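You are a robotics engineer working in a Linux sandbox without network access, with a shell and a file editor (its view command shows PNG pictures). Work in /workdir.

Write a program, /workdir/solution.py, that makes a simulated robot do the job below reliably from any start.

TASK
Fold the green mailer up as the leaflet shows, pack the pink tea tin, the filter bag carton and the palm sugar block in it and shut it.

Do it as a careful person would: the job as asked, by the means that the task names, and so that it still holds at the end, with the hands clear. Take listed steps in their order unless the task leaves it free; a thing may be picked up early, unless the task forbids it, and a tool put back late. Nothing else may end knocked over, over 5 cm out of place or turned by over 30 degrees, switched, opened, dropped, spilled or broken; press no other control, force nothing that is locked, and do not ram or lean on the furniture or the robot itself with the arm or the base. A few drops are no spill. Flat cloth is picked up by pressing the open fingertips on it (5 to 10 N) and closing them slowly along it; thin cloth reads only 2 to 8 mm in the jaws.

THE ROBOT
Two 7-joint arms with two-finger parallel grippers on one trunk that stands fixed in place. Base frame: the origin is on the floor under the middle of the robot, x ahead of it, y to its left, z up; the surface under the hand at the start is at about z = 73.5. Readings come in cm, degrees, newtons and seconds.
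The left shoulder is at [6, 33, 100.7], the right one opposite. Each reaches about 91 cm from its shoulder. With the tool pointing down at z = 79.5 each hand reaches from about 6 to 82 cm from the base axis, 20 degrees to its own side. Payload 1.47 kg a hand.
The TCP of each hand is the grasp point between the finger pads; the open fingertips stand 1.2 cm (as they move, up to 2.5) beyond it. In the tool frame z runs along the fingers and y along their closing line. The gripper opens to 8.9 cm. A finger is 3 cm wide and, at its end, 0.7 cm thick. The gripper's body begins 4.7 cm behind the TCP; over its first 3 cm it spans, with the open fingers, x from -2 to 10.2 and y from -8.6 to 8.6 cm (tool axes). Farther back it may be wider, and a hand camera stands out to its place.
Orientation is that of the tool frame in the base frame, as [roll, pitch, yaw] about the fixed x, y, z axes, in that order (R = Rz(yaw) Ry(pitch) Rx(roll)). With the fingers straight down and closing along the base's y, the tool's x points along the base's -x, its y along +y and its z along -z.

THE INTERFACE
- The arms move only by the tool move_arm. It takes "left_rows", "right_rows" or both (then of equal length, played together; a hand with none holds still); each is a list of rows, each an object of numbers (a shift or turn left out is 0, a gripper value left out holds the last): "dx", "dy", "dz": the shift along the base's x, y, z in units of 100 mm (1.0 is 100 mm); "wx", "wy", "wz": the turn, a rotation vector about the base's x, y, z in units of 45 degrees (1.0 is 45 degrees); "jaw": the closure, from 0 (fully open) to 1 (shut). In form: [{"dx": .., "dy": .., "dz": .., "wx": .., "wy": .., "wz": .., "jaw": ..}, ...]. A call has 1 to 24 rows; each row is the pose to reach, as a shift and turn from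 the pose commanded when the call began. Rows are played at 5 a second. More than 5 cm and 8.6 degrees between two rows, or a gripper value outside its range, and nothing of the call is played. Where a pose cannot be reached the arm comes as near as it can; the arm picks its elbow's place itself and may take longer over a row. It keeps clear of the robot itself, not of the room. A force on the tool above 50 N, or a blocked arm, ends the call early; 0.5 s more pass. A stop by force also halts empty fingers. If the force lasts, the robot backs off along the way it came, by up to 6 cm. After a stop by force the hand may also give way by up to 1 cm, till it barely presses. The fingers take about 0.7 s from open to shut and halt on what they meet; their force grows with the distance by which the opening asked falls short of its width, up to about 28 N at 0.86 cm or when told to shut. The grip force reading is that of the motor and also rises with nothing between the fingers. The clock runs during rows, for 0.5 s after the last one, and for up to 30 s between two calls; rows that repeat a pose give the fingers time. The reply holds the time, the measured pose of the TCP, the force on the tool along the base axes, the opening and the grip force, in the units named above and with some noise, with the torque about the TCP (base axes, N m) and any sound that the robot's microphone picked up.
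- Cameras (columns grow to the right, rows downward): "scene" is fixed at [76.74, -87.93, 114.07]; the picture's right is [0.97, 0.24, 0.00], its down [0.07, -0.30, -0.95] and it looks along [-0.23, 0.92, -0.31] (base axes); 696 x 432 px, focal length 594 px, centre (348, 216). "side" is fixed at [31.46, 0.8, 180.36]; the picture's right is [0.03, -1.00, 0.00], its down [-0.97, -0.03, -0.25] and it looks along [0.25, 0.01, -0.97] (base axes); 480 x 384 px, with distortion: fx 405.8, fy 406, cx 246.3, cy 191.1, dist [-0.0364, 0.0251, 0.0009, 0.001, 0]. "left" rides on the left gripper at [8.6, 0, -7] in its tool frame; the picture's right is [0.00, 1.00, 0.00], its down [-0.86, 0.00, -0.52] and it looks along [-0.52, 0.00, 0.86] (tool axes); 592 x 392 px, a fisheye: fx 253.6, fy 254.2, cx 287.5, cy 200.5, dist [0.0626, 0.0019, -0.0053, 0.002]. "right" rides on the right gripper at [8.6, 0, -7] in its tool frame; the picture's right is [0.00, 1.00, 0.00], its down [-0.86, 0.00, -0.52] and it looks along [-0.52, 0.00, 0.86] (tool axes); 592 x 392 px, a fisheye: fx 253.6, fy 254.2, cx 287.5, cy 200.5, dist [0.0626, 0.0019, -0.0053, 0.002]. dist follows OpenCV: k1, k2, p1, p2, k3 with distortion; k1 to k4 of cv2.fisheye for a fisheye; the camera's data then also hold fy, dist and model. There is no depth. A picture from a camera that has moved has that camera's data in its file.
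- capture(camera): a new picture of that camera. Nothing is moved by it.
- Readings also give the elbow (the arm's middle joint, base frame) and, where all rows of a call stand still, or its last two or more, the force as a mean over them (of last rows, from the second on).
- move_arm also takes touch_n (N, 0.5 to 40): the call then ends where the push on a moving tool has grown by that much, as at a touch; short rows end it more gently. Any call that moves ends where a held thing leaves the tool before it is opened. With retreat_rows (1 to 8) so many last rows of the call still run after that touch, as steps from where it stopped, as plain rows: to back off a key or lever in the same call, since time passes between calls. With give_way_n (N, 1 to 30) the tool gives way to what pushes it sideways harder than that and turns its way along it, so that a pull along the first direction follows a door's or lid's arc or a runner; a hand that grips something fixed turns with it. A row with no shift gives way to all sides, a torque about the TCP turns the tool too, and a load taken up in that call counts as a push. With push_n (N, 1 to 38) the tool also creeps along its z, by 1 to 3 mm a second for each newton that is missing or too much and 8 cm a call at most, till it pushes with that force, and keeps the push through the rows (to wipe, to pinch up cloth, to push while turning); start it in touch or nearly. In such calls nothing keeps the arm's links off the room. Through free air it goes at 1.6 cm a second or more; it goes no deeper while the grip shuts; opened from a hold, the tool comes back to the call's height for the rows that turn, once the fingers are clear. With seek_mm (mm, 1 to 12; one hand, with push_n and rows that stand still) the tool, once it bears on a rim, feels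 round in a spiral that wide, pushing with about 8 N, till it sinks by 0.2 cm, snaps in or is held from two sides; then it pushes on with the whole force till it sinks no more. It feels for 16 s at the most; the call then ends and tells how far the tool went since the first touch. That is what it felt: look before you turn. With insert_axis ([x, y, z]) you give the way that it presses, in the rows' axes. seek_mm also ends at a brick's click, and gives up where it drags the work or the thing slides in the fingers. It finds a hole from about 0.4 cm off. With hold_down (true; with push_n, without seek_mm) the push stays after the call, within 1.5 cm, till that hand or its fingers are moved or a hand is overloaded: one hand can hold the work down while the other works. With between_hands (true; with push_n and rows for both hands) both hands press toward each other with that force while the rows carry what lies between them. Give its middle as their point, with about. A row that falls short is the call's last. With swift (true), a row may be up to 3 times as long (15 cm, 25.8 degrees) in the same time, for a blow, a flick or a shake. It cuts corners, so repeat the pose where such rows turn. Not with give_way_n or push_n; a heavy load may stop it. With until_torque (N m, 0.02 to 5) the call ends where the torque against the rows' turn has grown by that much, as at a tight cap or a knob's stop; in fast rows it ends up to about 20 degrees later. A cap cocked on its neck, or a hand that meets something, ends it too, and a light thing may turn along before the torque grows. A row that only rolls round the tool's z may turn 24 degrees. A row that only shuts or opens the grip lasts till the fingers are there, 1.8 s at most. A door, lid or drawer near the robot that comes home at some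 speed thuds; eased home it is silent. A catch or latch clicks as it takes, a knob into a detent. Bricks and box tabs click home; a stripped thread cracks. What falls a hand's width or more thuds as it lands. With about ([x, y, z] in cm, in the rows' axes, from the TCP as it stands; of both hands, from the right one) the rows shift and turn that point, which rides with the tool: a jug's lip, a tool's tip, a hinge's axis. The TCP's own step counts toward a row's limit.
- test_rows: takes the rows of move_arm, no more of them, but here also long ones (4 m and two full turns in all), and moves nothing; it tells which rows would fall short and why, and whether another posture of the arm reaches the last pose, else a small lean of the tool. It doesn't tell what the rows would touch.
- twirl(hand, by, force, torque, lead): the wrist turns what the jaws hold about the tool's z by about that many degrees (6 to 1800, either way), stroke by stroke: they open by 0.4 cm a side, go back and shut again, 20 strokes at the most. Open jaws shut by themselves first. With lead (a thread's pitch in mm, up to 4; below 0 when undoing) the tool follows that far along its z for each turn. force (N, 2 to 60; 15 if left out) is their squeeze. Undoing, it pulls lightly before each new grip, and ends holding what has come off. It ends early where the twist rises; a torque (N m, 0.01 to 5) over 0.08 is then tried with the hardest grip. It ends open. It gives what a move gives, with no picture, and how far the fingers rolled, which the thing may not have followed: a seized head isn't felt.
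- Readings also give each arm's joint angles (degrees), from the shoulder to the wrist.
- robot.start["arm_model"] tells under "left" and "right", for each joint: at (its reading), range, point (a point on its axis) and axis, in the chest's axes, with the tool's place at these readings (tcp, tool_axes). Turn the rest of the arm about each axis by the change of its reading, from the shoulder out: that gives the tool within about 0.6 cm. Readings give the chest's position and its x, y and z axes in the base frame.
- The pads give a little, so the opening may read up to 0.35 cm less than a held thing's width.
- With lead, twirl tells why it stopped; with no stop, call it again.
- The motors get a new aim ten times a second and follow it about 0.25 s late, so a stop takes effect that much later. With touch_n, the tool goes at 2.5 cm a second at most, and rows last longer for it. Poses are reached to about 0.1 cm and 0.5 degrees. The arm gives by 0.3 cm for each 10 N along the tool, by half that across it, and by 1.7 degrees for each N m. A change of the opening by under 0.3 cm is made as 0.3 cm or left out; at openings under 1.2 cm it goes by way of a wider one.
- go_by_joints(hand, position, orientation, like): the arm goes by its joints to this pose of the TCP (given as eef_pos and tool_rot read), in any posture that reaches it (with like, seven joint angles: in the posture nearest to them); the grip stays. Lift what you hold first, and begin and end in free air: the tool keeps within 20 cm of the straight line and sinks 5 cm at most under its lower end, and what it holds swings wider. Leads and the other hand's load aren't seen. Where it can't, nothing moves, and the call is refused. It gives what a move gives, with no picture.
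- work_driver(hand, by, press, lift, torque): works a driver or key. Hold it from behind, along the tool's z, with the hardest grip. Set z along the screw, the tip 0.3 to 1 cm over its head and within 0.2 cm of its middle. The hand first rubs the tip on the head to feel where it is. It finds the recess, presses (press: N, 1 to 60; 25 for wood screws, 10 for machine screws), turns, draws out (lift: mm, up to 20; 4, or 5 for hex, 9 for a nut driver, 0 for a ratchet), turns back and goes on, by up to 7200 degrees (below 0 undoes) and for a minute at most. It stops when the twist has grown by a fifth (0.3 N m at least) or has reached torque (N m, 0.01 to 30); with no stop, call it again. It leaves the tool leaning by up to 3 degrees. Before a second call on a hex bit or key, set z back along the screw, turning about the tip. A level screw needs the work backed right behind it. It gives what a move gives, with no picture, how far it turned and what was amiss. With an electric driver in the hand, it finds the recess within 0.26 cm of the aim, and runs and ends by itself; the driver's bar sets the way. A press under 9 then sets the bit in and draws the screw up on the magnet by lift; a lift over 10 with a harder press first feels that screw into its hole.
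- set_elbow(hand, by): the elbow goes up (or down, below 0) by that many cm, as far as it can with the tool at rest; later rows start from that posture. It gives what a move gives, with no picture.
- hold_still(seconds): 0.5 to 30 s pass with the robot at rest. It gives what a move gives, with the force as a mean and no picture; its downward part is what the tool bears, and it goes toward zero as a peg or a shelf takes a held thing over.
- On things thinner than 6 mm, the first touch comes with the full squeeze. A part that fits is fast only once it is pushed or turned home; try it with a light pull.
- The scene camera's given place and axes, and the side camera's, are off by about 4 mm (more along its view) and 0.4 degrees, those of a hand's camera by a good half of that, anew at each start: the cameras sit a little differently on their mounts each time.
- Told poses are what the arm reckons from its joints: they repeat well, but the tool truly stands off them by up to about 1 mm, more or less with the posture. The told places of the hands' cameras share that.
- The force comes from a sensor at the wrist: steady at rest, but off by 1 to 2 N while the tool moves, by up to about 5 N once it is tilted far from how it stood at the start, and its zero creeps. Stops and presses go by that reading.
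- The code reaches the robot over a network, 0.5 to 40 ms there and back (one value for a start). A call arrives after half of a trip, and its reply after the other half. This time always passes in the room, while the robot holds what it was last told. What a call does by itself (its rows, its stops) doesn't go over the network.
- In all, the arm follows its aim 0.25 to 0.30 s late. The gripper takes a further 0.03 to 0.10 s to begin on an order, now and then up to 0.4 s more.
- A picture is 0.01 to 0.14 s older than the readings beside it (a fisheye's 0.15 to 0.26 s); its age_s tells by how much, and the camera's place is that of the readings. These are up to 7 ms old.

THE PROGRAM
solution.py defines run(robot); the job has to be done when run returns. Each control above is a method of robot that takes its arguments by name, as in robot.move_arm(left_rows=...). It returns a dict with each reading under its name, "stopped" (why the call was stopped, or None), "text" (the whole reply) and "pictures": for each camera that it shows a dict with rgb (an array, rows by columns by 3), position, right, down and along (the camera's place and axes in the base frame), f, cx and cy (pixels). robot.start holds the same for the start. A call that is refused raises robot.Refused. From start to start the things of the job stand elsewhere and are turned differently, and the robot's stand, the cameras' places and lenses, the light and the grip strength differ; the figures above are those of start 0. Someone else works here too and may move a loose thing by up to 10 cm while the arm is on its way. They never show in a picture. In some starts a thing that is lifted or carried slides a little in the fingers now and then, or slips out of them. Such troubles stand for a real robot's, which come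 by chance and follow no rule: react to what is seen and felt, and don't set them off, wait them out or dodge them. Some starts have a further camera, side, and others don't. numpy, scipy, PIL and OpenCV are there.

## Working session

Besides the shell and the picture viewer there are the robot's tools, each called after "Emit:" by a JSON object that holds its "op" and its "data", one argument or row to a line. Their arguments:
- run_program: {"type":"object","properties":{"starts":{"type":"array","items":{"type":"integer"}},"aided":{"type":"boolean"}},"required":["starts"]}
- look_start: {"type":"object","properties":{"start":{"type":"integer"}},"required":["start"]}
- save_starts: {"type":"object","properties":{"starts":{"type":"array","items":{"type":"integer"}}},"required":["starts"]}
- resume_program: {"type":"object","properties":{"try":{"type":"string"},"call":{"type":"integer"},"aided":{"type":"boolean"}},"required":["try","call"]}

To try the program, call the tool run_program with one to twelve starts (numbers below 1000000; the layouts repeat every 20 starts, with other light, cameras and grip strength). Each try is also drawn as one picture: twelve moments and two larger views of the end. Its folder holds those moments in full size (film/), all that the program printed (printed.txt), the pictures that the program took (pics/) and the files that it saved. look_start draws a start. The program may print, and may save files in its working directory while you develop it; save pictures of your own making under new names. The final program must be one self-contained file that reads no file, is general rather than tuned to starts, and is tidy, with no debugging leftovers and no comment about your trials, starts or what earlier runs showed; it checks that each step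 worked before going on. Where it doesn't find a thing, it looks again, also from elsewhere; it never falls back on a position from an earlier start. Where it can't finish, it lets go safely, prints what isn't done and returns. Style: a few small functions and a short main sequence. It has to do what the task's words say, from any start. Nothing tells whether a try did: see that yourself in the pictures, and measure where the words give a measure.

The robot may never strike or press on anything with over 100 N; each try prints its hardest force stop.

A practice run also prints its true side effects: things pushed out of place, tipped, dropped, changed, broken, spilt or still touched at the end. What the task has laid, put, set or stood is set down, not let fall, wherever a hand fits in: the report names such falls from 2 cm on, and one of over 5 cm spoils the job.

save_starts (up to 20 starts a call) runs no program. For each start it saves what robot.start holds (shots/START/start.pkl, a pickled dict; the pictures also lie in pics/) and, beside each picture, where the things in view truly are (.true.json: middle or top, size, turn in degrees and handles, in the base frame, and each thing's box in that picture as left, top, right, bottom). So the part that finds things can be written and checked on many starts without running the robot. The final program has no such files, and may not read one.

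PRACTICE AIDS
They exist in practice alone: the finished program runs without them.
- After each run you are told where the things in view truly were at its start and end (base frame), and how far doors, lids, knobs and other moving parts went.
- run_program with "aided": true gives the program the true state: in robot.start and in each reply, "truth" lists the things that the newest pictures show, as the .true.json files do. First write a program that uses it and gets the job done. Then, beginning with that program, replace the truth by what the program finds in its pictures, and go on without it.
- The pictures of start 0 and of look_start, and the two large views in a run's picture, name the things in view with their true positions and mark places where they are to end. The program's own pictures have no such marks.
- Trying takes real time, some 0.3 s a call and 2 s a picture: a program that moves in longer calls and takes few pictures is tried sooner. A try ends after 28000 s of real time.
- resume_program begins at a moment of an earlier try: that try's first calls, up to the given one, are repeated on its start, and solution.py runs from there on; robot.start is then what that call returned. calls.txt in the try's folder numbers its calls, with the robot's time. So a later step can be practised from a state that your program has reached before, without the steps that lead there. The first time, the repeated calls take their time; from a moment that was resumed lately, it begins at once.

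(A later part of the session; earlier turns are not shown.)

Emit:
{"op": "run_program", "data": {
  "starts": [200,201,202,203,204,205,206,207,208,209],
  "aided": false
}}

```text
start 200: the program ran to its end; ended at 711 s after 417 calls; force stops 0; side effects: none; picture: runs/111_start200/film.png
truly, at the start (base frame, cm): green mailer middle [50.1, 0.3, 73.6], turned 23.0 degrees; pink tea tin middle [73.7, -24.1, 75.4], turned 98.0 degrees; green mailer inside top [50.0, 0.7, 73.8], turned 23.0 degrees; filter bag carton middle [64.8, -24.8, 75.3], turned 89.0 degrees; palm sugar block middle [55.8, -25.4, 75.3], turned 97.0 degrees; green mailer back wall middle [46.6, 8.7, 73.6], turned to -0.0 degrees (shut 90.0, open 0.0); green mailer lid middle [43.1, 16.9, 73.6], turned to -0.0 degrees (shut 90.0, open 0.0); green mailer left back ear middle [35.9, 4.0, 73.6], turned to 0.0 degrees (shut 90.0, open 0.0); green mailer right back ear middle [57.3, 13.1, 73.6], turned to 0.0 degrees (shut 90.0, open 0.0); green mailer left lid wing middle [33.4, 12.8, 73.6], turned to 0.0 degrees (shut 90.0, open 0.0); order board middle [64.8, -24.8, 73.9], turned 94.0 degrees; green mailer left outer wall middle [38.6, -4.5, 73.6], turned to -0.0 degrees (shut 90.0, open 0.0); green mailer right lid wing middle [52.8, 21.0, 73.6], turned to 0.0 degrees (shut 90.0, open 0.0); green mailer right outer wall middle [61.6, 5.2, 73.6], turned to -0.0 degrees (shut 90.0, open 0.0); green mailer left wall top middle [35.4, -5.9, 73.6], turned to -0.0 degrees (shut 90.0, open 0.0); green mailer tuck flap middle [39.8, 24.7, 73.6], turned to -0.0 degrees (shut 90.0, open 0.0)
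truly, at the end (base frame, cm): green mailer middle [48.3, 15.0, 73.6], turned -92.0 degrees; pink tea tin middle [51.2, 14.1, 74.8], turned -89.0 degrees; green mailer inside top [48.7, 15.0, 73.8], turned -92.0 degrees; filter bag carton middle [46.0, 13.8, 74.7], turned -92.0 degrees; palm sugar block middle [48.9, 20.2, 74.7], turned 177.0 degrees; green mailer right wall top middle [48.0, 6.0, 80.0], turned to 88.2 degrees (shut 90.0, open 0.0); green mailer left wall top middle [48.6, 24.0, 79.9], turned to 91.4 degrees (shut 90.0, open 0.0); green mailer right lid wing middle [48.0, 6.8, 77.4], turned to 89.0 degrees (shut 90.0, open 0.0); green mailer left lid wing middle [48.6, 23.3, 77.4], turned to 89.0 degrees (shut 90.0, open 0.0); green mailer right front ear middle [44.7, 6.1, 76.7], turned to 89.5 degrees (shut 90.0, open 0.0); green mailer right outer wall middle [48.0, 5.7, 76.8], turned to 89.6 degrees (shut 90.0, open 0.0); green mailer left outer wall middle [48.6, 24.4, 76.8], turned to 89.6 degrees (shut 90.0, open 0.0); green mailer left front ear middle [45.3, 24.1, 76.7], turned to 89.5 degrees (shut 90.0, open 0.0); green mailer right inner wall middle [48.0, 6.4, 76.9], turned to 91.1 degrees (shut 90.0, open 0.0); green mailer left inner wall middle [48.6, 23.7, 76.8], turned to 87.9 degrees (shut 90.0, open 0.0); green mailer lid middle [48.3, 15.0, 79.8], turned to 90.6 degrees (shut 90.0, open 0.0)
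truly, parts that move: green mailer back wall turns from 90 (shut) to 0 (open) degrees: -0 at the start, -0 to 151.9 on the way, 91.1 at the end; green mailer lid turns from 90 (shut) to 0 (open) degrees: -0 at the start, -27 to 90.6 on the way, 90.6 at the end; green mailer left back ear turns from 90 (shut) to 0 (open) degrees: 0 at the start, -43.7 to 154.2 on the way, 89.5 at the end; green mailer right back ear turns from 90 (shut) to 0 (open) degrees: 0 at the start, -43.7 to 159.8 on the way, 89.5 at the end; green mailer left lid wing turns from 90 (shut) to 0 (open) degrees: 0 at the start, 0 to 150.8 on the way, 89 at the end; green mailer left outer wall turns from 90 (shut) to 0 (open) degrees: -0 at the start, -0 to 90.4 on the way, 89.6 at the end; green mailer right lid wing turns from 90 (shut) to 0 (open) degrees: 0 at the start, -1.8 to 147.6 on the way, 89 at the end; green mailer right outer wall turns from 90 (shut) to 0 (open) degrees: -0 at the start, -0 to 90.4 on the way, 89.6 at the end
The mailer is folded, packed and shut.

start 201: the program ran to its end; ended at 732 s after 429 calls; force stops 0; side effects: none; picture: runs/111_start201/film.png
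truly, at the start (base frame, cm): green mailer middle [43.9, 12.2, 73.6], turned -126.0 degrees; pink tea tin middle [61.8, -27.3, 75.4], turned 61.0 degrees; green mailer inside top [44.2, 12.0, 73.8], turned -126.0 degrees; filter bag carton middle [54.2, -22.4, 75.3], turned 52.0 degrees; palm sugar block middle [46.6, -17.6, 75.3], turned 60.0 degrees; order board middle [54.2, -22.4, 73.9], turned 57.0 degrees; green mailer back wall middle [51.2, 6.9, 73.6], turned to -0.0 degrees (shut 90.0, open 0.0); green mailer front wall middle [36.6, 17.5, 73.6], turned to 0.0 degrees (shut 90.0, open 0.0); green mailer left outer wall middle [51.2, 22.4, 73.6], turned to -0.0 degrees (shut 90.0, open 0.0); green mailer right outer wall middle [36.5, 2.1, 73.6], turned to -0.0 degrees (shut 90.0, open 0.0); green mailer left back ear middle [57.9, 16.4, 73.6], turned to 0.0 degrees (shut 90.0, open 0.0); green mailer right back ear middle [44.3, -2.4, 73.6], turned to 0.0 degrees (shut 90.0, open 0.0); green mailer left front ear middle [43.5, 26.9, 73.6], turned to -0.0 degrees (shut 90.0, open 0.0); green mailer right front ear middle [29.8, 8.1, 73.6], turned to -0.0 degrees (shut 90.0, open 0.0); green mailer left wall top middle [53.2, 25.2, 73.6], turned to 0.0 degrees (shut 90.0, open 0.0); green mailer right wall top middle [34.5, -0.7, 73.6], turned to 0.0 degrees (shut 90.0, open 0.0)
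truly, at the end (base frame, cm): green mailer middle [49.7, 17.8, 73.6], turned -92.0 degrees; pink tea tin middle [52.5, 16.6, 74.8], turned 90.0 degrees; filter bag carton middle [47.5, 16.4, 74.7], turned 90.0 degrees; palm sugar block middle [50.3, 23.1, 74.7], turned 177.0 degrees; green mailer right wall top middle [49.4, 8.8, 80.0], turned to 90.2 degrees (shut 90.0, open 0.0); green mailer left wall top middle [50.0, 26.8, 79.9], turned to 92.1 degrees (shut 90.0, open 0.0); green mailer right lid wing middle [49.5, 9.6, 77.4], turned to 89.5 degrees (shut 90.0, open 0.0); green mailer left lid wing middle [50.0, 26.0, 77.4], turned to 89.3 degrees (shut 90.0, open 0.0); green mailer right outer wall middle [49.4, 8.5, 76.8], turned to 89.6 degrees (shut 90.0, open 0.0); green mailer right front ear middle [46.1, 8.9, 76.7], turned to 89.5 degrees (shut 90.0, open 0.0); green mailer right inner wall middle [49.4, 9.2, 76.8], turned to 89.2 degrees (shut 90.0, open 0.0); green mailer left outer wall middle [50.0, 27.2, 76.8], turned to 89.6 degrees (shut 90.0, open 0.0); green mailer left front ear middle [46.7, 26.9, 76.7], turned to 89.5 degrees (shut 90.0, open 0.0); green mailer left inner wall middle [50.0, 26.4, 76.8], turned to 87.2 degrees (shut 90.0, open 0.0); green mailer lid middle [49.7, 17.8, 79.7], turned to 91.1 degrees (shut 90.0, open 0.0); green mailer right back ear middle [52.6, 8.7, 76.6], turned to 89.5 degrees (shut 90.0, open 0.0)
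truly, parts that move: green mailer back wall turns from 90 (shut) to 0 (open) degrees: -0 at the start, -0 to 153.2 on the way, 91.2 at the end; green mailer front wall turns from 90 (shut) to 0 (open) degrees: 0 at the start, 0 to 154.5 on the way, 89.2 at the end; green mailer left outer wall turns from 90 (shut) to 0 (open) degrees: -0 at the start, -0.1 to 90.4 on the way, 89.6 at the end; green mailer right outer wall turns from 90 (shut) to 0 (open) degrees: -0 at the start, -0 to 90.4 on the way, 89.6 at the end; green mailer left back ear turns from 90 (shut) to 0 (open) degrees: 0 at the start, -48.6 to 154.9 on the way, 89.5 at the end; green mailer right back ear turns from 90 (shut) to 0 (open) degrees: 0 at the start, -48.6 to 160.5 on the way, 89.5 at the end; green mailer left front ear turns from 90 (shut) to 0 (open) degrees: -0 at the start, -56.9 to 149.5 on the way, 89.5 at the end; green mailer right front ear turns from 90 (shut) to 0 (open) degrees: -0 at the start, -56.9 to 148.6 on the way, 89.5 at the end
The mailer is folded, packed and shut.

start 202: the program ran to its end; ended at 691 s after 406 calls; force stops 0; side effects: none; picture: runs/111_start202/film.png
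truly, at the start (base frame, cm): green mailer middle [48.7, 16.5, 73.6], turned -83.0 degrees; pink tea tin middle [64.9, -24.9, 75.4], turned 68.0 degrees; green mailer inside top [49.1, 16.6, 73.8], turned -83.0 degrees; filter bag carton middle [56.8, -20.9, 75.3], turned 59.0 degrees; palm sugar block middle [48.8, -16.9, 75.3], turned 67.0 degrees; green mailer left back ear middle [56.1, 29.2, 73.6], turned to 0.0 degrees (shut 90.0, open 0.0); green mailer left lid wing middle [65.3, 29.2, 73.6], turned to 0.0 degrees (shut 90.0, open 0.0); green mailer back wall middle [57.7, 17.6, 73.6], turned to -0.0 degrees (shut 90.0, open 0.0); green mailer left outer wall middle [47.2, 28.9, 73.6], turned to -0.0 degrees (shut 90.0, open 0.0); green mailer left wall top middle [46.7, 32.4, 73.6], turned to 0.0 degrees (shut 90.0, open 0.0); green mailer lid middle [66.5, 18.7, 73.6], turned to -0.0 degrees (shut 90.0, open 0.0); green mailer left inner wall middle [46.3, 35.8, 73.6], turned to 0.0 degrees (shut 90.0, open 0.0); green mailer left front ear middle [38.4, 27.0, 73.6], turned to -0.0 degrees (shut 90.0, open 0.0); green mailer tuck flap middle [75.0, 19.8, 73.6], turned to -0.0 degrees (shut 90.0, open 0.0); green mailer right back ear middle [59.0, 6.1, 73.6], turned to 0.0 degrees (shut 90.0, open 0.0); green mailer front wall middle [39.7, 15.4, 73.6], turned to 0.0 degrees (shut 90.0, open 0.0)
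truly, at the end (base frame, cm): green mailer middle [48.5, 18.6, 73.6], turned -93.0 degrees; pink tea tin middle [51.5, 17.2, 74.8], turned 87.0 degrees; green mailer inside top [48.9, 18.6, 73.8], turned -93.0 degrees; filter bag carton middle [46.0, 17.1, 74.7], turned 88.0 degrees; palm sugar block middle [48.9, 23.9, 74.7], turned 176.0 degrees; green mailer left wall top middle [48.9, 27.6, 79.9], turned to 92.4 degrees (shut 90.0, open 0.0); green mailer right wall top middle [48.1, 9.6, 79.9], turned to 90.7 degrees (shut 90.0, open 0.0); green mailer left lid wing middle [48.9, 26.8, 77.4], turned to 89.0 degrees (shut 90.0, open 0.0); green mailer right lid wing middle [48.2, 10.3, 77.4], turned to 89.0 degrees (shut 90.0, open 0.0); green mailer left outer wall middle [48.9, 27.9, 76.8], turned to 89.6 degrees (shut 90.0, open 0.0); green mailer left front ear middle [45.6, 27.7, 76.7], turned to 89.5 degrees (shut 90.0, open 0.0); green mailer right front ear middle [44.8, 9.7, 76.7], turned to 89.5 degrees (shut 90.0, open 0.0); green mailer right outer wall middle [48.1, 9.2, 76.8], turned to 89.6 degrees (shut 90.0, open 0.0); green mailer left inner wall middle [48.9, 27.2, 76.8], turned to 87.0 degrees (shut 90.0, open 0.0); green mailer right inner wall middle [48.1, 9.9, 76.8], turned to 88.7 degrees (shut 90.0, open 0.0); green mailer lid middle [48.5, 18.6, 79.8], turned to 90.7 degrees (shut 90.0, open 0.0)
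truly, parts that move: green mailer left back ear turns from 90 (shut) to 0 (open) degrees: 0 at the start, -51.5 to 155.3 on the way, 89.5 at the end; green mailer left lid wing turns from 90 (shut) to 0 (open) degrees: 0 at the start, -0.1 to 152.6 on the way, 89 at the end; green mailer back wall turns from 90 (shut) to 0 (open) degrees: -0 at the start, -0.1 to 154 on the way, 91 at the end; green mailer left outer wall turns from 90 (shut) to 0 (open) degrees: -0 at the start, -0.4 to 90.4 on the way, 89.6 at the end; green mailer left wall top turns from 90 (shut) to 0 (open) degrees: 0 at the start, -0.5 to 98 on the way, 92.4 at the end; green mailer lid turns from 90 (shut) to 0 (open) degrees: -0 at the start, -25.5 to 90.7 on the way, 90.7 at the end; green mailer left inner wall turns from 90 (shut) to 0 (open) degrees: 0 at the start, 0 to 110.5 on the way, 87 at the end; green mailer left front ear turns from 90 (shut) to 0 (open) degrees: -0 at the start, -56.5 to 151.7 on the way, 89.5 at the end
The mailer is folded, packed and shut.

start 203: the program ran to its end; ended at 710 s after 411 calls; force stops 0; side effects: none; picture: runs/111_start203/film.png
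truly, at the start (base frame, cm): green mailer middle [40.2, 10.9, 73.6], turned -47.0 degrees; pink tea tin middle [54.0, -26.8, 75.4], turned -98.0 degrees; green mailer inside top [40.5, 11.2, 73.8], turned -47.0 degrees; filter bag carton middle [62.8, -28.6, 75.3], turned -107.0 degrees; palm sugar block middle [71.6, -30.4, 75.3], turned -99.0 degrees; green mailer right back ear middle [54.7, 8.6, 73.6], turned to 0.0 degrees (shut 90.0, open 0.0); green mailer back wall middle [46.8, 17.1, 73.6], turned to -0.0 degrees (shut 90.0, open 0.0); green mailer right outer wall middle [48.8, 1.8, 73.6], turned to -0.0 degrees (shut 90.0, open 0.0); green mailer right wall top middle [51.2, -0.7, 73.6], turned to 0.0 degrees (shut 90.0, open 0.0); green mailer right lid wing middle [60.5, 15.6, 73.6], turned to 0.0 degrees (shut 90.0, open 0.0); green mailer lid middle [53.2, 23.2, 73.6], turned to -0.0 degrees (shut 90.0, open 0.0); green mailer right inner wall middle [53.5, -3.2, 73.6], turned to 0.0 degrees (shut 90.0, open 0.0); green mailer right front ear middle [41.7, -3.7, 73.6], turned to -0.0 degrees (shut 90.0, open 0.0); green mailer front wall middle [33.6, 4.7, 73.6], turned to 0.0 degrees (shut 90.0, open 0.0); green mailer left back ear middle [38.7, 25.5, 73.6], turned to 0.0 degrees (shut 90.0, open 0.0); green mailer tuck flap middle [59.4, 29.1, 73.6], turned to -0.0 degrees (shut 90.0, open 0.0)
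truly, at the end (base frame, cm): green mailer middle [48.0, 15.1, 73.6], turned -91.0 degrees; pink tea tin middle [51.1, 14.0, 74.8], turned 89.0 degrees; green mailer inside top [48.4, 15.1, 73.8], turned -91.0 degrees; filter bag carton middle [45.6, 13.7, 74.7], turned 91.0 degrees; palm sugar block middle [48.6, 20.6, 74.7], turned 0.0 degrees; green mailer right wall top middle [47.9, 6.1, 80.0], turned to 88.8 degrees (shut 90.0, open 0.0); green mailer left wall top middle [48.1, 24.1, 79.9], turned to 92.6 degrees (shut 90.0, open 0.0); green mailer right lid wing middle [47.9, 6.8, 77.4], turned to 89.0 degrees (shut 90.0, open 0.0); green mailer left lid wing middle [48.1, 23.3, 77.4], turned to 89.0 degrees (shut 90.0, open 0.0); green mailer right front ear middle [44.5, 6.1, 76.7], turned to 89.5 degrees (shut 90.0, open 0.0); green mailer right outer wall middle [47.9, 5.7, 76.8], turned to 89.6 degrees (shut 90.0, open 0.0); green mailer left outer wall middle [48.1, 24.4, 76.8], turned to 89.6 degrees (shut 90.0, open 0.0); green mailer left front ear middle [44.8, 24.1, 76.7], turned to 89.5 degrees (shut 90.0, open 0.0); green mailer right inner wall middle [47.9, 6.4, 76.9], turned to 90.6 degrees (shut 90.0, open 0.0); green mailer left inner wall middle [48.1, 23.7, 76.8], turned to 86.7 degrees (shut 90.0, open 0.0); green mailer lid middle [48.0, 15.1, 79.8], turned to 90.5 degrees (shut 90.0, open 0.0)
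truly, parts that move: green mailer right back ear turns from 90 (shut) to 0 (open) degrees: 0 at the start, -51.6 to 160.2 on the way, 89.5 at the end; green mailer back wall turns from 90 (shut) to 0 (open) degrees: -0 at the start, -0 to 154.1 on the way, 91.2 at the end; green mailer right outer wall turns from 90 (shut) to 0 (open) degrees: -0 at the start, -0 to 90.4 on the way, 89.6 at the end; green mailer right wall top turns from 90 (shut) to 0 (open) degrees: 0 at the start, 0 to 98 on the way, 88.8 at the end; green mailer right lid wing turns from 90 (shut) to 0 (open) degrees: 0 at the start, -1.7 to 147.5 on the way, 89 at the end; green mailer lid turns from 90 (shut) to 0 (open) degrees: -0 at the start, -26.2 to 90.5 on the way, 90.5 at the end; green mailer right inner wall turns from 90 (shut) to 0 (open) degrees: 0 at the start, 0 to 110.4 on the way, 90.6 at the end; green mailer right front ear turns from 90 (shut) to 0 (open) degrees: -0 at the start, -53.3 to 149.8 on the way, 89.5 at the end
The mailer is folded, packed and shut.

start 204: the program ran to its end; ended at 793 s after 464 calls; force stops 0; side effects: none; picture: runs/111_start204/film.png
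truly, at the start (base frame, cm): green mailer middle [42.5, 24.2, 73.6], turned -121.0 degrees; pink tea tin middle [34.9, -12.1, 75.4], turned -83.0 degrees; green mailer inside top [42.8, 24.0, 73.8], turned -121.0 degrees; filter bag carton middle [43.9, -11.7, 75.3], turned -92.0 degrees; palm sugar block middle [52.9, -11.3, 75.3], turned -84.0 degrees; order board middle [43.9, -11.7, 73.9], turned -87.0 degrees; green mailer left wall top middle [50.7, 37.9, 73.6], turned to 0.0 degrees (shut 90.0, open 0.0); green mailer left back ear middle [56.1, 29.6, 73.6], turned to 0.0 degrees (shut 90.0, open 0.0); green mailer left inner wall middle [52.5, 40.9, 73.6], turned to 0.0 degrees (shut 90.0, open 0.0); green mailer left outer wall middle [48.9, 35.0, 73.6], turned to -0.0 degrees (shut 90.0, open 0.0); green mailer left lid wing middle [63.3, 24.0, 73.6], turned to 0.0 degrees (shut 90.0, open 0.0); green mailer left front ear middle [40.8, 38.8, 73.6], turned to -0.0 degrees (shut 90.0, open 0.0); green mailer right lid wing middle [52.5, 5.9, 73.6], turned to 0.0 degrees (shut 90.0, open 0.0); green mailer back wall middle [50.2, 19.6, 73.6], turned to -0.0 degrees (shut 90.0, open 0.0); green mailer right back ear middle [44.1, 9.7, 73.6], turned to 0.0 degrees (shut 90.0, open 0.0); green mailer right inner wall middle [32.5, 7.6, 73.6], turned to 0.0 degrees (shut 90.0, open 0.0)
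truly, at the end (base frame, cm): green mailer middle [49.2, 16.8, 73.6], turned -90.0 degrees; pink tea tin middle [52.1, 16.1, 74.8], turned -88.0 degrees; green mailer inside top [49.6, 16.8, 73.8], turned -90.0 degrees; filter bag carton middle [46.9, 15.5, 74.7], turned -90.0 degrees; palm sugar block middle [49.6, 22.1, 74.7], turned 179.0 degrees; green mailer right wall top middle [49.1, 7.7, 80.0], turned to 89.6 degrees (shut 90.0, open 0.0); green mailer left wall top middle [49.2, 25.8, 79.9], turned to 91.2 degrees (shut 90.0, open 0.0); green mailer right lid wing middle [49.2, 8.5, 77.4], turned to 89.0 degrees (shut 90.0, open 0.0); green mailer left lid wing middle [49.3, 25.0, 77.4], turned to 89.0 degrees (shut 90.0, open 0.0); green mailer right front ear middle [45.8, 7.8, 76.7], turned to 89.5 degrees (shut 90.0, open 0.0); green mailer right outer wall middle [49.1, 7.4, 76.8], turned to 89.6 degrees (shut 90.0, open 0.0); green mailer left outer wall middle [49.2, 26.1, 76.8], turned to 89.6 degrees (shut 90.0, open 0.0); green mailer left front ear middle [45.9, 25.8, 76.7], turned to 89.5 degrees (shut 90.0, open 0.0); green mailer right inner wall middle [49.1, 8.1, 76.9], turned to 89.8 degrees (shut 90.0, open 0.0); green mailer left inner wall middle [49.2, 25.4, 76.8], turned to 88.2 degrees (shut 90.0, open 0.0); green mailer lid middle [49.2, 16.8, 79.8], turned to 90.6 degrees (shut 90.0, open 0.0)
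truly, parts that move: green mailer left wall top turns from 90 (shut) to 0 (open) degrees: 0 at the start, -0.6 to 98.4 on the way, 91.2 at the end; green mailer left back ear turns from 90 (shut) to 0 (open) degrees: 0 at the start, -52.3 to 155.1 on the way, 89.5 at the end; green mailer left inner wall turns from 90 (shut) to 0 (open) degrees: 0 at the start, 0 to 109.9 on the way, 88.2 at the end; green mailer left outer wall turns from 90 (shut) to 0 (open) degrees: -0 at the start, -0.4 to 90.4 on the way, 89.6 at the end; green mailer left lid wing turns from 90 (shut) to 0 (open) degrees: 0 at the start, 0 to 153.4 on the way, 89 at the end; green mailer left front ear turns from 90 (shut) to 0 (open) degrees: -0 at the start, -48.2 to 148.6 on the way, 89.5 at the end; green mailer right lid wing turns from 90 (shut) to 0 (open) degrees: 0 at the start, -1.6 to 151.8 on the way, 89 at the end; green mailer back wall turns from 90 (shut) to 0 (open) degrees: -0 at the start, -0 to 154.3 on the way, 91.1 at the end
The mailer is folded, packed and shut.

start 205: the program ran to its end; ended at 800 s after 474 calls; force stops 0; side effects: none; picture: runs/111_start205/film.png
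truly, at the start (base frame, cm): green mailer middle [47.3, 8.8, 73.6], turned -111.0 degrees; pink tea tin middle [69.1, -17.5, 75.4], turned 171.0 degrees; green mailer inside top [47.7, 8.6, 73.8], turned -111.0 degrees; filter bag carton middle [67.1, -26.3, 75.3], turned 162.0 degrees; palm sugar block middle [65.2, -35.0, 75.3], turned 170.0 degrees; green mailer left back ear middle [59.8, 16.4, 73.6], turned to 0.0 degrees (shut 90.0, open 0.0); green mailer left outer wall middle [51.8, 20.4, 73.6], turned to -0.0 degrees (shut 90.0, open 0.0); green mailer left wall top middle [53.0, 23.7, 73.6], turned to 0.0 degrees (shut 90.0, open 0.0); green mailer back wall middle [55.8, 5.5, 73.6], turned to -0.0 degrees (shut 90.0, open 0.0); green mailer left inner wall middle [54.2, 26.9, 73.6], turned to 0.0 degrees (shut 90.0, open 0.0); green mailer left lid wing middle [67.9, 12.2, 73.6], turned to 0.0 degrees (shut 90.0, open 0.0); green mailer lid middle [64.1, 2.4, 73.6], turned to -0.0 degrees (shut 90.0, open 0.0); green mailer left front ear middle [43.1, 22.8, 73.6], turned to -0.0 degrees (shut 90.0, open 0.0); green mailer front wall middle [38.9, 12.0, 73.6], turned to 0.0 degrees (shut 90.0, open 0.0); green mailer right back ear middle [51.5, -5.3, 73.6], turned to 0.0 degrees (shut 90.0, open 0.0); green mailer tuck flap middle [72.0, -0.7, 73.6], turned to -0.0 degrees (shut 90.0, open 0.0)
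truly, at the end (base frame, cm): green mailer middle [48.7, 15.6, 73.6], turned -91.0 degrees; pink tea tin middle [51.8, 14.6, 74.8], turned -92.0 degrees; green mailer inside top [49.1, 15.6, 73.8], turned -91.0 degrees; filter bag carton middle [46.6, 14.3, 74.7], turned -91.0 degrees; palm sugar block middle [49.0, 21.1, 74.7], turned -180.0 degrees; green mailer right wall top middle [48.5, 6.6, 80.0], turned to 88.9 degrees (shut 90.0, open 0.0); green mailer left wall top middle [48.9, 24.6, 79.9], turned to 92.1 degrees (shut 90.0, open 0.0); green mailer right lid wing middle [48.6, 7.4, 77.5], turned to 89.1 degrees (shut 90.0, open 0.0); green mailer left lid wing middle [48.9, 23.9, 77.5], turned to 89.0 degrees (shut 90.0, open 0.0); green mailer right front ear middle [45.2, 6.7, 76.7], turned to 89.5 degrees (shut 90.0, open 0.0); green mailer right outer wall middle [48.5, 6.3, 76.8], turned to 89.6 degrees (shut 90.0, open 0.0); green mailer left outer wall middle [48.9, 25.0, 76.8], turned to 89.6 degrees (shut 90.0, open 0.0); green mailer right inner wall middle [48.5, 7.0, 76.9], turned to 90.5 degrees (shut 90.0, open 0.0); green mailer left front ear middle [45.6, 24.7, 76.7], turned to 89.5 degrees (shut 90.0, open 0.0); green mailer left inner wall middle [48.9, 24.3, 76.8], turned to 87.2 degrees (shut 90.0, open 0.0); green mailer lid middle [48.7, 15.6, 79.8], turned to 90.3 degrees (shut 90.0, open 0.0)
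truly, parts that move: green mailer left back ear turns from 90 (shut) to 0 (open) degrees: 0 at the start, -52.9 to 157.5 on the way, 89.5 at the end; green mailer left outer wall turns from 90 (shut) to 0 (open) degrees: -0 at the start, -0.1 to 90.4 on the way, 89.6 at the end; green mailer left wall top turns from 90 (shut) to 0 (open) degrees: 0 at the start, -0.4 to 98.2 on the way, 92.1 at the end; green mailer back wall turns from 90 (shut) to 0 (open) degrees: -0 at the start, -0 to 154.4 on the way, 91.2 at the end; green mailer left inner wall turns from 90 (shut) to 0 (open) degrees: 0 at the start, 0 to 109.3 on the way, 87.2 at the end; green mailer left lid wing turns from 90 (shut) to 0 (open) degrees: 0 at the start, -0.2 to 153 on the way, 89 at the end; green mailer lid turns from 90 (shut) to 0 (open) degrees: -0 at the start, -25.8 to 90.3 on the way, 90.3 at the end; green mailer left front ear turns from 90 (shut) to 0 (open) degrees: -0 at the start, -52.3 to 147.7 on the way, 89.5 at the end
pack: the palm sugar block lay too close to something
The mailer is folded, packed and shut.

start 206: the program ran to its end; ended at 712 s after 421 calls; force stops 0; side effects: none; picture: runs/111_start206/film.png
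truly, at the start (base frame, cm): green mailer middle [64.3, 13.6, 73.6], turned 10.0 degrees; pink tea tin middle [67.3, -7.5, 75.4], turned 124.0 degrees; green mailer inside top [64.2, 14.0, 73.8], turned 10.0 degrees; filter bag carton middle [59.5, -12.0, 75.3], turned 115.0 degrees; palm sugar block middle [51.7, -16.5, 75.3], turned 123.0 degrees; green mailer left inner wall middle [45.2, 10.2, 73.6], turned to 0.0 degrees (shut 90.0, open 0.0); order board middle [59.5, -12.0, 73.9], turned 120.0 degrees; green mailer left wall top middle [48.6, 10.8, 73.6], turned to 0.0 degrees (shut 90.0, open 0.0); green mailer left outer wall middle [52.0, 11.4, 73.6], turned to -0.0 degrees (shut 90.0, open 0.0); green mailer left back ear middle [51.3, 20.4, 73.6], turned to 0.0 degrees (shut 90.0, open 0.0); green mailer left front ear middle [54.5, 2.8, 73.6], turned to -0.0 degrees (shut 90.0, open 0.0); green mailer left lid wing middle [50.8, 29.5, 73.6], turned to 0.0 degrees (shut 90.0, open 0.0); green mailer back wall middle [62.7, 22.6, 73.6], turned to -0.0 degrees (shut 90.0, open 0.0)
truly, at the end (base frame, cm): green mailer middle [51.3, 14.9, 73.6], turned -90.0 degrees; pink tea tin middle [54.2, 13.8, 74.8], turned -89.0 degrees; green mailer inside top [51.7, 14.9, 73.8], turned -90.0 degrees; filter bag carton middle [49.3, 13.5, 74.7], turned -89.0 degrees; palm sugar block middle [51.4, 20.2, 74.7], turned -180.0 degrees; green mailer right wall top middle [51.4, 5.9, 79.9], turned to 91.0 degrees (shut 90.0, open 0.0); green mailer left wall top middle [51.3, 24.0, 79.9], turned to 91.6 degrees (shut 90.0, open 0.0); green mailer right lid wing middle [51.4, 6.8, 77.4], turned to 90.9 degrees (shut 90.0, open 0.0); green mailer left lid wing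 middle [51.3, 23.2, 77.4], turned to 89.8 degrees (shut 90.0, open 0.0); green mailer right outer wall middle [51.4, 5.6, 76.8], turned to 89.6 degrees (shut 90.0, open 0.0); green mailer right front ear middle [48.1, 5.9, 76.7], turned to 89.5 degrees (shut 90.0, open 0.0); green mailer right inner wall middle [51.4, 6.3, 76.8], turned to 88.4 degrees (shut 90.0, open 0.0); green mailer left outer wall middle [51.3, 24.3, 76.8], turned to 89.6 degrees (shut 90.0, open 0.0); green mailer left front ear middle [48.0, 23.9, 76.7], turned to 89.5 degrees (shut 90.0, open 0.0); green mailer left inner wall middle [51.3, 23.6, 76.8], turned to 87.8 degrees (shut 90.0, open 0.0); green mailer lid middle [51.4, 14.9, 79.8], turned to 90.6 degrees (shut 90.0, open 0.0)
truly, parts that move: green mailer left inner wall turns from 90 (shut) to 0 (open) degrees: 0 at the start, 0 to 109.8 on the way, 87.8 at the end; green mailer left wall top turns from 90 (shut) to 0 (open) degrees: 0 at the start, -0.6 to 98.1 on the way, 91.6 at the end; green mailer left outer wall turns from 90 (shut) to 0 (open) degrees: -0 at the start, -0.6 to 90.4 on the way, 89.6 at the end; green mailer left back ear turns from 90 (shut) to 0 (open) degrees: 0 at the start, -50.6 to 157.6 on the way, 89.5 at the end; green mailer left front ear turns from 90 (shut) to 0 (open) degrees: -0 at the start, -47.1 to 149.5 on the way, 89.5 at the end; green mailer left lid wing turns from 90 (shut) to 0 (open) degrees: 0 at the start, 0 to 154.2 on the way, 89.8 at the end; green mailer back wall turns from 90 (shut) to 0 (open) degrees: -0 at the start, -0 to 153.8 on the way, 91.2 at the end; green mailer tuck flap turns from 90 (shut) to 0 (open) degrees: -0 at the start, -0 to 118.1 on the way, 89 at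 the end
The mailer is folded, packed and shut.

start 207: the program ran to its end; ended at 704 s after 416 calls; force stops 0; side effects: none; picture: runs/111_start207/film.png
truly, at the start (base frame, cm): green mailer middle [44.1, 19.6, 73.6], turned -127.0 degrees; pink tea tin middle [43.1, -18.3, 75.4], turned -80.0 degrees; green mailer inside top [44.4, 19.4, 73.8], turned -127.0 degrees; filter bag carton middle [52.1, -17.4, 75.3], turned -89.0 degrees; palm sugar block middle [61.0, -16.5, 75.3], turned -81.0 degrees; green mailer back wall middle [51.3, 14.1, 73.6], turned to -0.0 degrees (shut 90.0, open 0.0); green mailer front wall middle [36.9, 25.1, 73.6], turned to 0.0 degrees (shut 90.0, open 0.0); green mailer right outer wall middle [36.5, 9.7, 73.6], turned to -0.0 degrees (shut 90.0, open 0.0); green mailer right back ear middle [44.1, 5.0, 73.6], turned to 0.0 degrees (shut 90.0, open 0.0); green mailer right front ear middle [29.9, 15.8, 73.6], turned to -0.0 degrees (shut 90.0, open 0.0); green mailer right wall top middle [34.4, 6.9, 73.6], turned to 0.0 degrees (shut 90.0, open 0.0); green mailer left outer wall middle [51.7, 29.5, 73.6], turned to -0.0 degrees (shut 90.0, open 0.0); green mailer left back ear middle [58.2, 23.4, 73.6], turned to 0.0 degrees (shut 90.0, open 0.0); green mailer left front ear middle [44.1, 34.3, 73.6], turned to -0.0 degrees (shut 90.0, open 0.0); green mailer right inner wall middle [32.3, 4.2, 73.6], turned to 0.0 degrees (shut 90.0, open 0.0); order board middle [52.1, -17.4, 73.9], turned -84.0 degrees
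truly, at the end (base frame, cm): green mailer middle [48.7, 18.4, 73.6], turned -92.0 degrees; pink tea tin middle [51.8, 17.0, 74.8], turned 88.0 degrees; green mailer inside top [49.1, 18.3, 73.8], turned -92.0 degrees; filter bag carton middle [46.3, 17.0, 74.7], turned 89.0 degrees; palm sugar block middle [49.4, 23.7, 74.7], turned -3.0 degrees; green mailer right wall top middle [48.4, 9.4, 79.9], turned to 91.0 degrees (shut 90.0, open 0.0); green mailer left wall top middle [49.1, 27.4, 79.9], turned to 92.6 degrees (shut 90.0, open 0.0); green mailer right lid wing middle [48.4, 10.1, 77.4], turned to 89.0 degrees (shut 90.0, open 0.0); green mailer left lid wing middle [49.1, 26.6, 77.4], turned to 89.0 degrees (shut 90.0, open 0.0); green mailer right outer wall middle [48.4, 9.0, 76.8], turned to 89.6 degrees (shut 90.0, open 0.0); green mailer left front ear middle [45.8, 27.5, 76.7], turned to 89.5 degrees (shut 90.0, open 0.0); green mailer left outer wall middle [49.1, 27.7, 76.8], turned to 89.6 degrees (shut 90.0, open 0.0); green mailer right inner wall middle [48.4, 9.7, 76.8], turned to 88.3 degrees (shut 90.0, open 0.0); green mailer left inner wall middle [49.1, 27.0, 76.8], turned to 86.8 degrees (shut 90.0, open 0.0); green mailer lid middle [48.8, 18.4, 79.8], turned to 90.7 degrees (shut 90.0, open 0.0); green mailer right back ear middle [51.6, 9.2, 76.6], turned to 89.5 degrees (shut 90.0, open 0.0)
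truly, parts that move: green mailer back wall turns from 90 (shut) to 0 (open) degrees: -0 at the start, -0 to 154.1 on the way, 91.2 at the end; green mailer front wall turns from 90 (shut) to 0 (open) degrees: 0 at the start, 0 to 152 on the way, 89.2 at the end; green mailer right outer wall turns from 90 (shut) to 0 (open) degrees: -0 at the start, -0 to 90.4 on the way, 89.6 at the end; green mailer right back ear turns from 90 (shut) to 0 (open) degrees: 0 at the start, -51.6 to 160.1 on the way, 89.5 at the end; green mailer right front ear turns from 90 (shut) to 0 (open) degrees: -0 at the start, -48.2 to 151.5 on the way, 89.5 at the end; green mailer right wall top turns from 90 (shut) to 0 (open) degrees: 0 at the start, 0 to 98.1 on the way, 91 at the end; green mailer left outer wall turns from 90 (shut) to 0 (open) degrees: -0 at the start, -0.8 to 90.4 on the way, 89.6 at the end; green mailer left back ear turns from 90 (shut) to 0 (open) degrees: 0 at the start, -51.6 to 156 on the way, 89.5 at the end
The mailer is folded, packed and shut.

start 208: the program ran to its end; ended at 668 s after 398 calls; force stops 0; side effects: none; picture: runs/111_start208/film.png
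truly, at the start (base frame, cm): green mailer middle [57.3, 7.3, 73.6], turned 7.0 degrees; pink tea tin middle [66.8, -26.2, 75.4], turned 89.0 degrees; green mailer inside top [57.3, 7.7, 73.8], turned 7.0 degrees; filter bag carton middle [57.8, -25.4, 75.3], turned 80.0 degrees; palm sugar block middle [48.8, -24.6, 75.3], turned 88.0 degrees; green mailer back wall middle [56.3, 16.3, 73.6], turned to -0.0 degrees (shut 90.0, open 0.0); green mailer lid middle [55.2, 25.1, 73.6], turned to -0.0 degrees (shut 90.0, open 0.0); green mailer left back ear middle [44.8, 14.8, 73.6], turned to 0.0 degrees (shut 90.0, open 0.0); green mailer left lid wing middle [44.8, 24.0, 73.6], turned to 0.0 degrees (shut 90.0, open 0.0); green mailer right back ear middle [67.8, 17.5, 73.6], turned to 0.0 degrees (shut 90.0, open 0.0); green mailer right lid wing middle [65.7, 26.4, 73.6], turned to 0.0 degrees (shut 90.0, open 0.0); green mailer tuck flap middle [54.3, 33.6, 73.6], turned to -0.0 degrees (shut 90.0, open 0.0); green mailer left outer wall middle [44.9, 5.9, 73.6], turned to -0.0 degrees (shut 90.0, open 0.0); green mailer right outer wall middle [69.7, 8.8, 73.6], turned to -0.0 degrees (shut 90.0, open 0.0); green mailer left wall top middle [41.5, 5.5, 73.6], turned to 0.0 degrees (shut 90.0, open 0.0); green mailer right wall top middle [73.2, 9.2, 73.6], turned to 0.0 degrees (shut 90.0, open 0.0)
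truly, at the end (base frame, cm): green mailer middle [49.0, 15.4, 73.6], turned -89.0 degrees; pink tea tin middle [52.1, 14.3, 74.8], turned -87.0 degrees; green mailer inside top [49.4, 15.4, 73.8], turned -89.0 degrees; filter bag carton middle [46.6, 13.8, 74.7], turned -88.0 degrees; palm sugar block middle [49.1, 20.7, 74.7], turned -179.0 degrees; green mailer right wall top middle [49.2, 6.4, 80.0], turned to 90.0 degrees (shut 90.0, open 0.0); green mailer left wall top middle [48.8, 24.4, 79.9], turned to 92.0 degrees (shut 90.0, open 0.0); green mailer right lid wing middle [49.3, 7.1, 77.4], turned to 89.1 degrees (shut 90.0, open 0.0); green mailer left lid wing middle [48.8, 23.6, 77.4], turned to 89.0 degrees (shut 90.0, open 0.0); green mailer right outer wall middle [49.2, 6.0, 76.8], turned to 89.6 degrees (shut 90.0, open 0.0); green mailer right front ear middle [45.9, 6.3, 76.7], turned to 89.5 degrees (shut 90.0, open 0.0); green mailer left outer wall middle [48.8, 24.7, 76.8], turned to 89.6 degrees (shut 90.0, open 0.0); green mailer left front ear middle [45.5, 24.3, 76.7], turned to 89.5 degrees (shut 90.0, open 0.0); green mailer right inner wall middle [49.2, 6.7, 76.9], turned to 89.4 degrees (shut 90.0, open 0.0); green mailer left inner wall middle [48.8, 24.0, 76.8], turned to 87.3 degrees (shut 90.0, open 0.0); green mailer lid middle [49.0, 15.4, 79.7], turned to 91.0 degrees (shut 90.0, open 0.0)
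truly, parts that move: green mailer back wall turns from 90 (shut) to 0 (open) degrees: -0 at the start, -0 to 154 on the way, 91.2 at the end; green mailer lid turns from 90 (shut) to 0 (open) degrees: -0 at the start, -26.3 to 91 on the way, 91 at the end; green mailer left back ear turns from 90 (shut) to 0 (open) degrees: 0 at the start, -51.4 to 154.4 on the way, 89.5 at the end; green mailer left lid wing turns from 90 (shut) to 0 (open) degrees: 0 at the start, 0 to 152.9 on the way, 89 at the end; green mailer right back ear turns from 90 (shut) to 0 (open) degrees: 0 at the start, -51.4 to 161 on the way, 89.5 at the end; green mailer right lid wing turns from 90 (shut) to 0 (open) degrees: 0 at the start, -1.7 to 152.4 on the way, 89.1 at the end; green mailer tuck flap turns from 90 (shut) to 0 (open) degrees: -0 at the start, -0 to 126.2 on the way, 88.6 at the end; green mailer left outer wall turns from 90 (shut) to 0 (open) degrees: -0 at the start, -0 to 90.4 on the way, 89.6 at the end
The mailer is folded, packed and shut.

start 209: the program ran to its end; ended at 760 s after 451 calls; force stops 0; side effects: none; picture: runs/111_start209/film.png
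truly, at the start (base frame, cm): green mailer middle [58.9, 20.8, 73.6], turned -62.0 degrees; pink tea tin middle [66.2, -11.4, 75.4], turned -179.0 degrees; green mailer inside top [59.2, 21.0, 73.8], turned -62.0 degrees; filter bag carton middle [65.8, -20.3, 75.3], turned 172.0 degrees; palm sugar block middle [65.4, -29.3, 75.3], turned -180.0 degrees; green mailer front wall middle [50.9, 16.5, 73.6], turned to 0.0 degrees (shut 90.0, open 0.0); green mailer left front ear middle [45.5, 26.7, 73.6], turned to -0.0 degrees (shut 90.0, open 0.0); green mailer right front ear middle [56.6, 6.3, 73.6], turned to -0.0 degrees (shut 90.0, open 0.0); order board middle [65.8, -20.3, 73.9], turned 177.0 degrees; green mailer left outer wall middle [52.9, 31.8, 73.6], turned to -0.0 degrees (shut 90.0, open 0.0); green mailer left wall top middle [51.3, 34.8, 73.6], turned to 0.0 degrees (shut 90.0, open 0.0); green mailer left inner wall middle [49.6, 37.8, 73.6], turned to 0.0 degrees (shut 90.0, open 0.0); green mailer right outer wall middle [64.8, 9.8, 73.6], turned to -0.0 degrees (shut 90.0, open 0.0); green mailer back wall middle [66.8, 25.1, 73.6], turned to -0.0 degrees (shut 90.0, open 0.0); green mailer right wall top middle [66.5, 6.7, 73.6], turned to 0.0 degrees (shut 90.0, open 0.0); green mailer left back ear middle [61.2, 35.2, 73.6], turned to 0.0 degrees (shut 90.0, open 0.0)
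truly, at the end (base frame, cm): green mailer middle [50.9, 14.8, 73.6], turned -90.0 degrees; pink tea tin middle [54.0, 13.8, 74.8], turned -89.0 degrees; green mailer inside top [51.3, 14.8, 73.8], turned -90.0 degrees; filter bag carton middle [48.8, 13.4, 74.7], turned -91.0 degrees; palm sugar block middle [51.3, 20.1, 74.7], turned -1.0 degrees; green mailer right wall top middle [50.9, 5.8, 80.0], turned to 87.1 degrees (shut 90.0, open 0.0); green mailer left wall top middle [50.9, 23.9, 79.9], turned to 92.3 degrees (shut 90.0, open 0.0); green mailer right lid wing middle [51.0, 6.6, 77.4], turned to 89.1 degrees (shut 90.0, open 0.0); green mailer left lid wing middle [51.0, 23.1, 77.4], turned to 89.0 degrees (shut 90.0, open 0.0); green mailer left outer wall middle [50.9, 24.2, 76.8], turned to 89.6 degrees (shut 90.0, open 0.0); green mailer left front ear middle [47.6, 23.8, 76.7], turned to 89.5 degrees (shut 90.0, open 0.0); green mailer right front ear middle [47.6, 5.8, 76.7], turned to 89.5 degrees (shut 90.0, open 0.0); green mailer right outer wall middle [50.9, 5.5, 76.8], turned to 89.6 degrees (shut 90.0, open 0.0); green mailer right inner wall middle [50.9, 6.2, 76.9], turned to 92.3 degrees (shut 90.0, open 0.0); green mailer left inner wall middle [50.9, 23.5, 76.8], turned to 87.0 degrees (shut 90.0, open 0.0); green mailer lid middle [51.0, 14.8, 79.7], turned to 91.2 degrees (shut 90.0, open 0.0)
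truly, parts that move: green mailer front wall turns from 90 (shut) to 0 (open) degrees: 0 at the start, 0 to 148.1 on the way, 89.3 at the end; green mailer left front ear turns from 90 (shut) to 0 (open) degrees: -0 at the start, -32.1 to 150 on the way, 89.5 at the end; green mailer right front ear turns from 90 (shut) to 0 (open) degrees: -0 at the start, -32.1 to 150.2 on the way, 89.5 at the end; green mailer left outer wall turns from 90 (shut) to 0 (open) degrees: -0 at the start, -2.5 to 90.4 on the way, 89.6 at the end; green mailer left wall top turns from 90 (shut) to 0 (open) degrees: 0 at the start, -0.5 to 97.9 on the way, 92.3 at the end; green mailer left inner wall turns from 90 (shut) to 0 (open) degrees: 0 at the start, 0 to 109.8 on the way, 87 at the end; green mailer right outer wall turns from 90 (shut) to 0 (open) degrees: -0 at the start, -0 to 90.4 on the way, 89.6 at the end; green mailer back wall turns from 90 (shut) to 0 (open) degrees: -0 at the start, -0.4 to 152.4 on the way, 91.1 at the end
The mailer is folded, packed and shut.
```

```bash
cd /workdir && cp solution.py /tmp/solution_111.py && grep -c . runs/111_*/printed.txt
```

```text
runs/111_start200/printed.txt:1
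runs/111_start201/printed.txt:1
runs/111_start202/printed.txt:1
runs/111_start203/printed.txt:1
runs/111_start204/printed.txt:1
runs/111_start205/printed.txt:2
runs/111_start206/printed.txt:1
runs/111_start207/printed.txt:1
runs/111_start208/printed.txt:1
runs/111_start209/printed.txt:1
```

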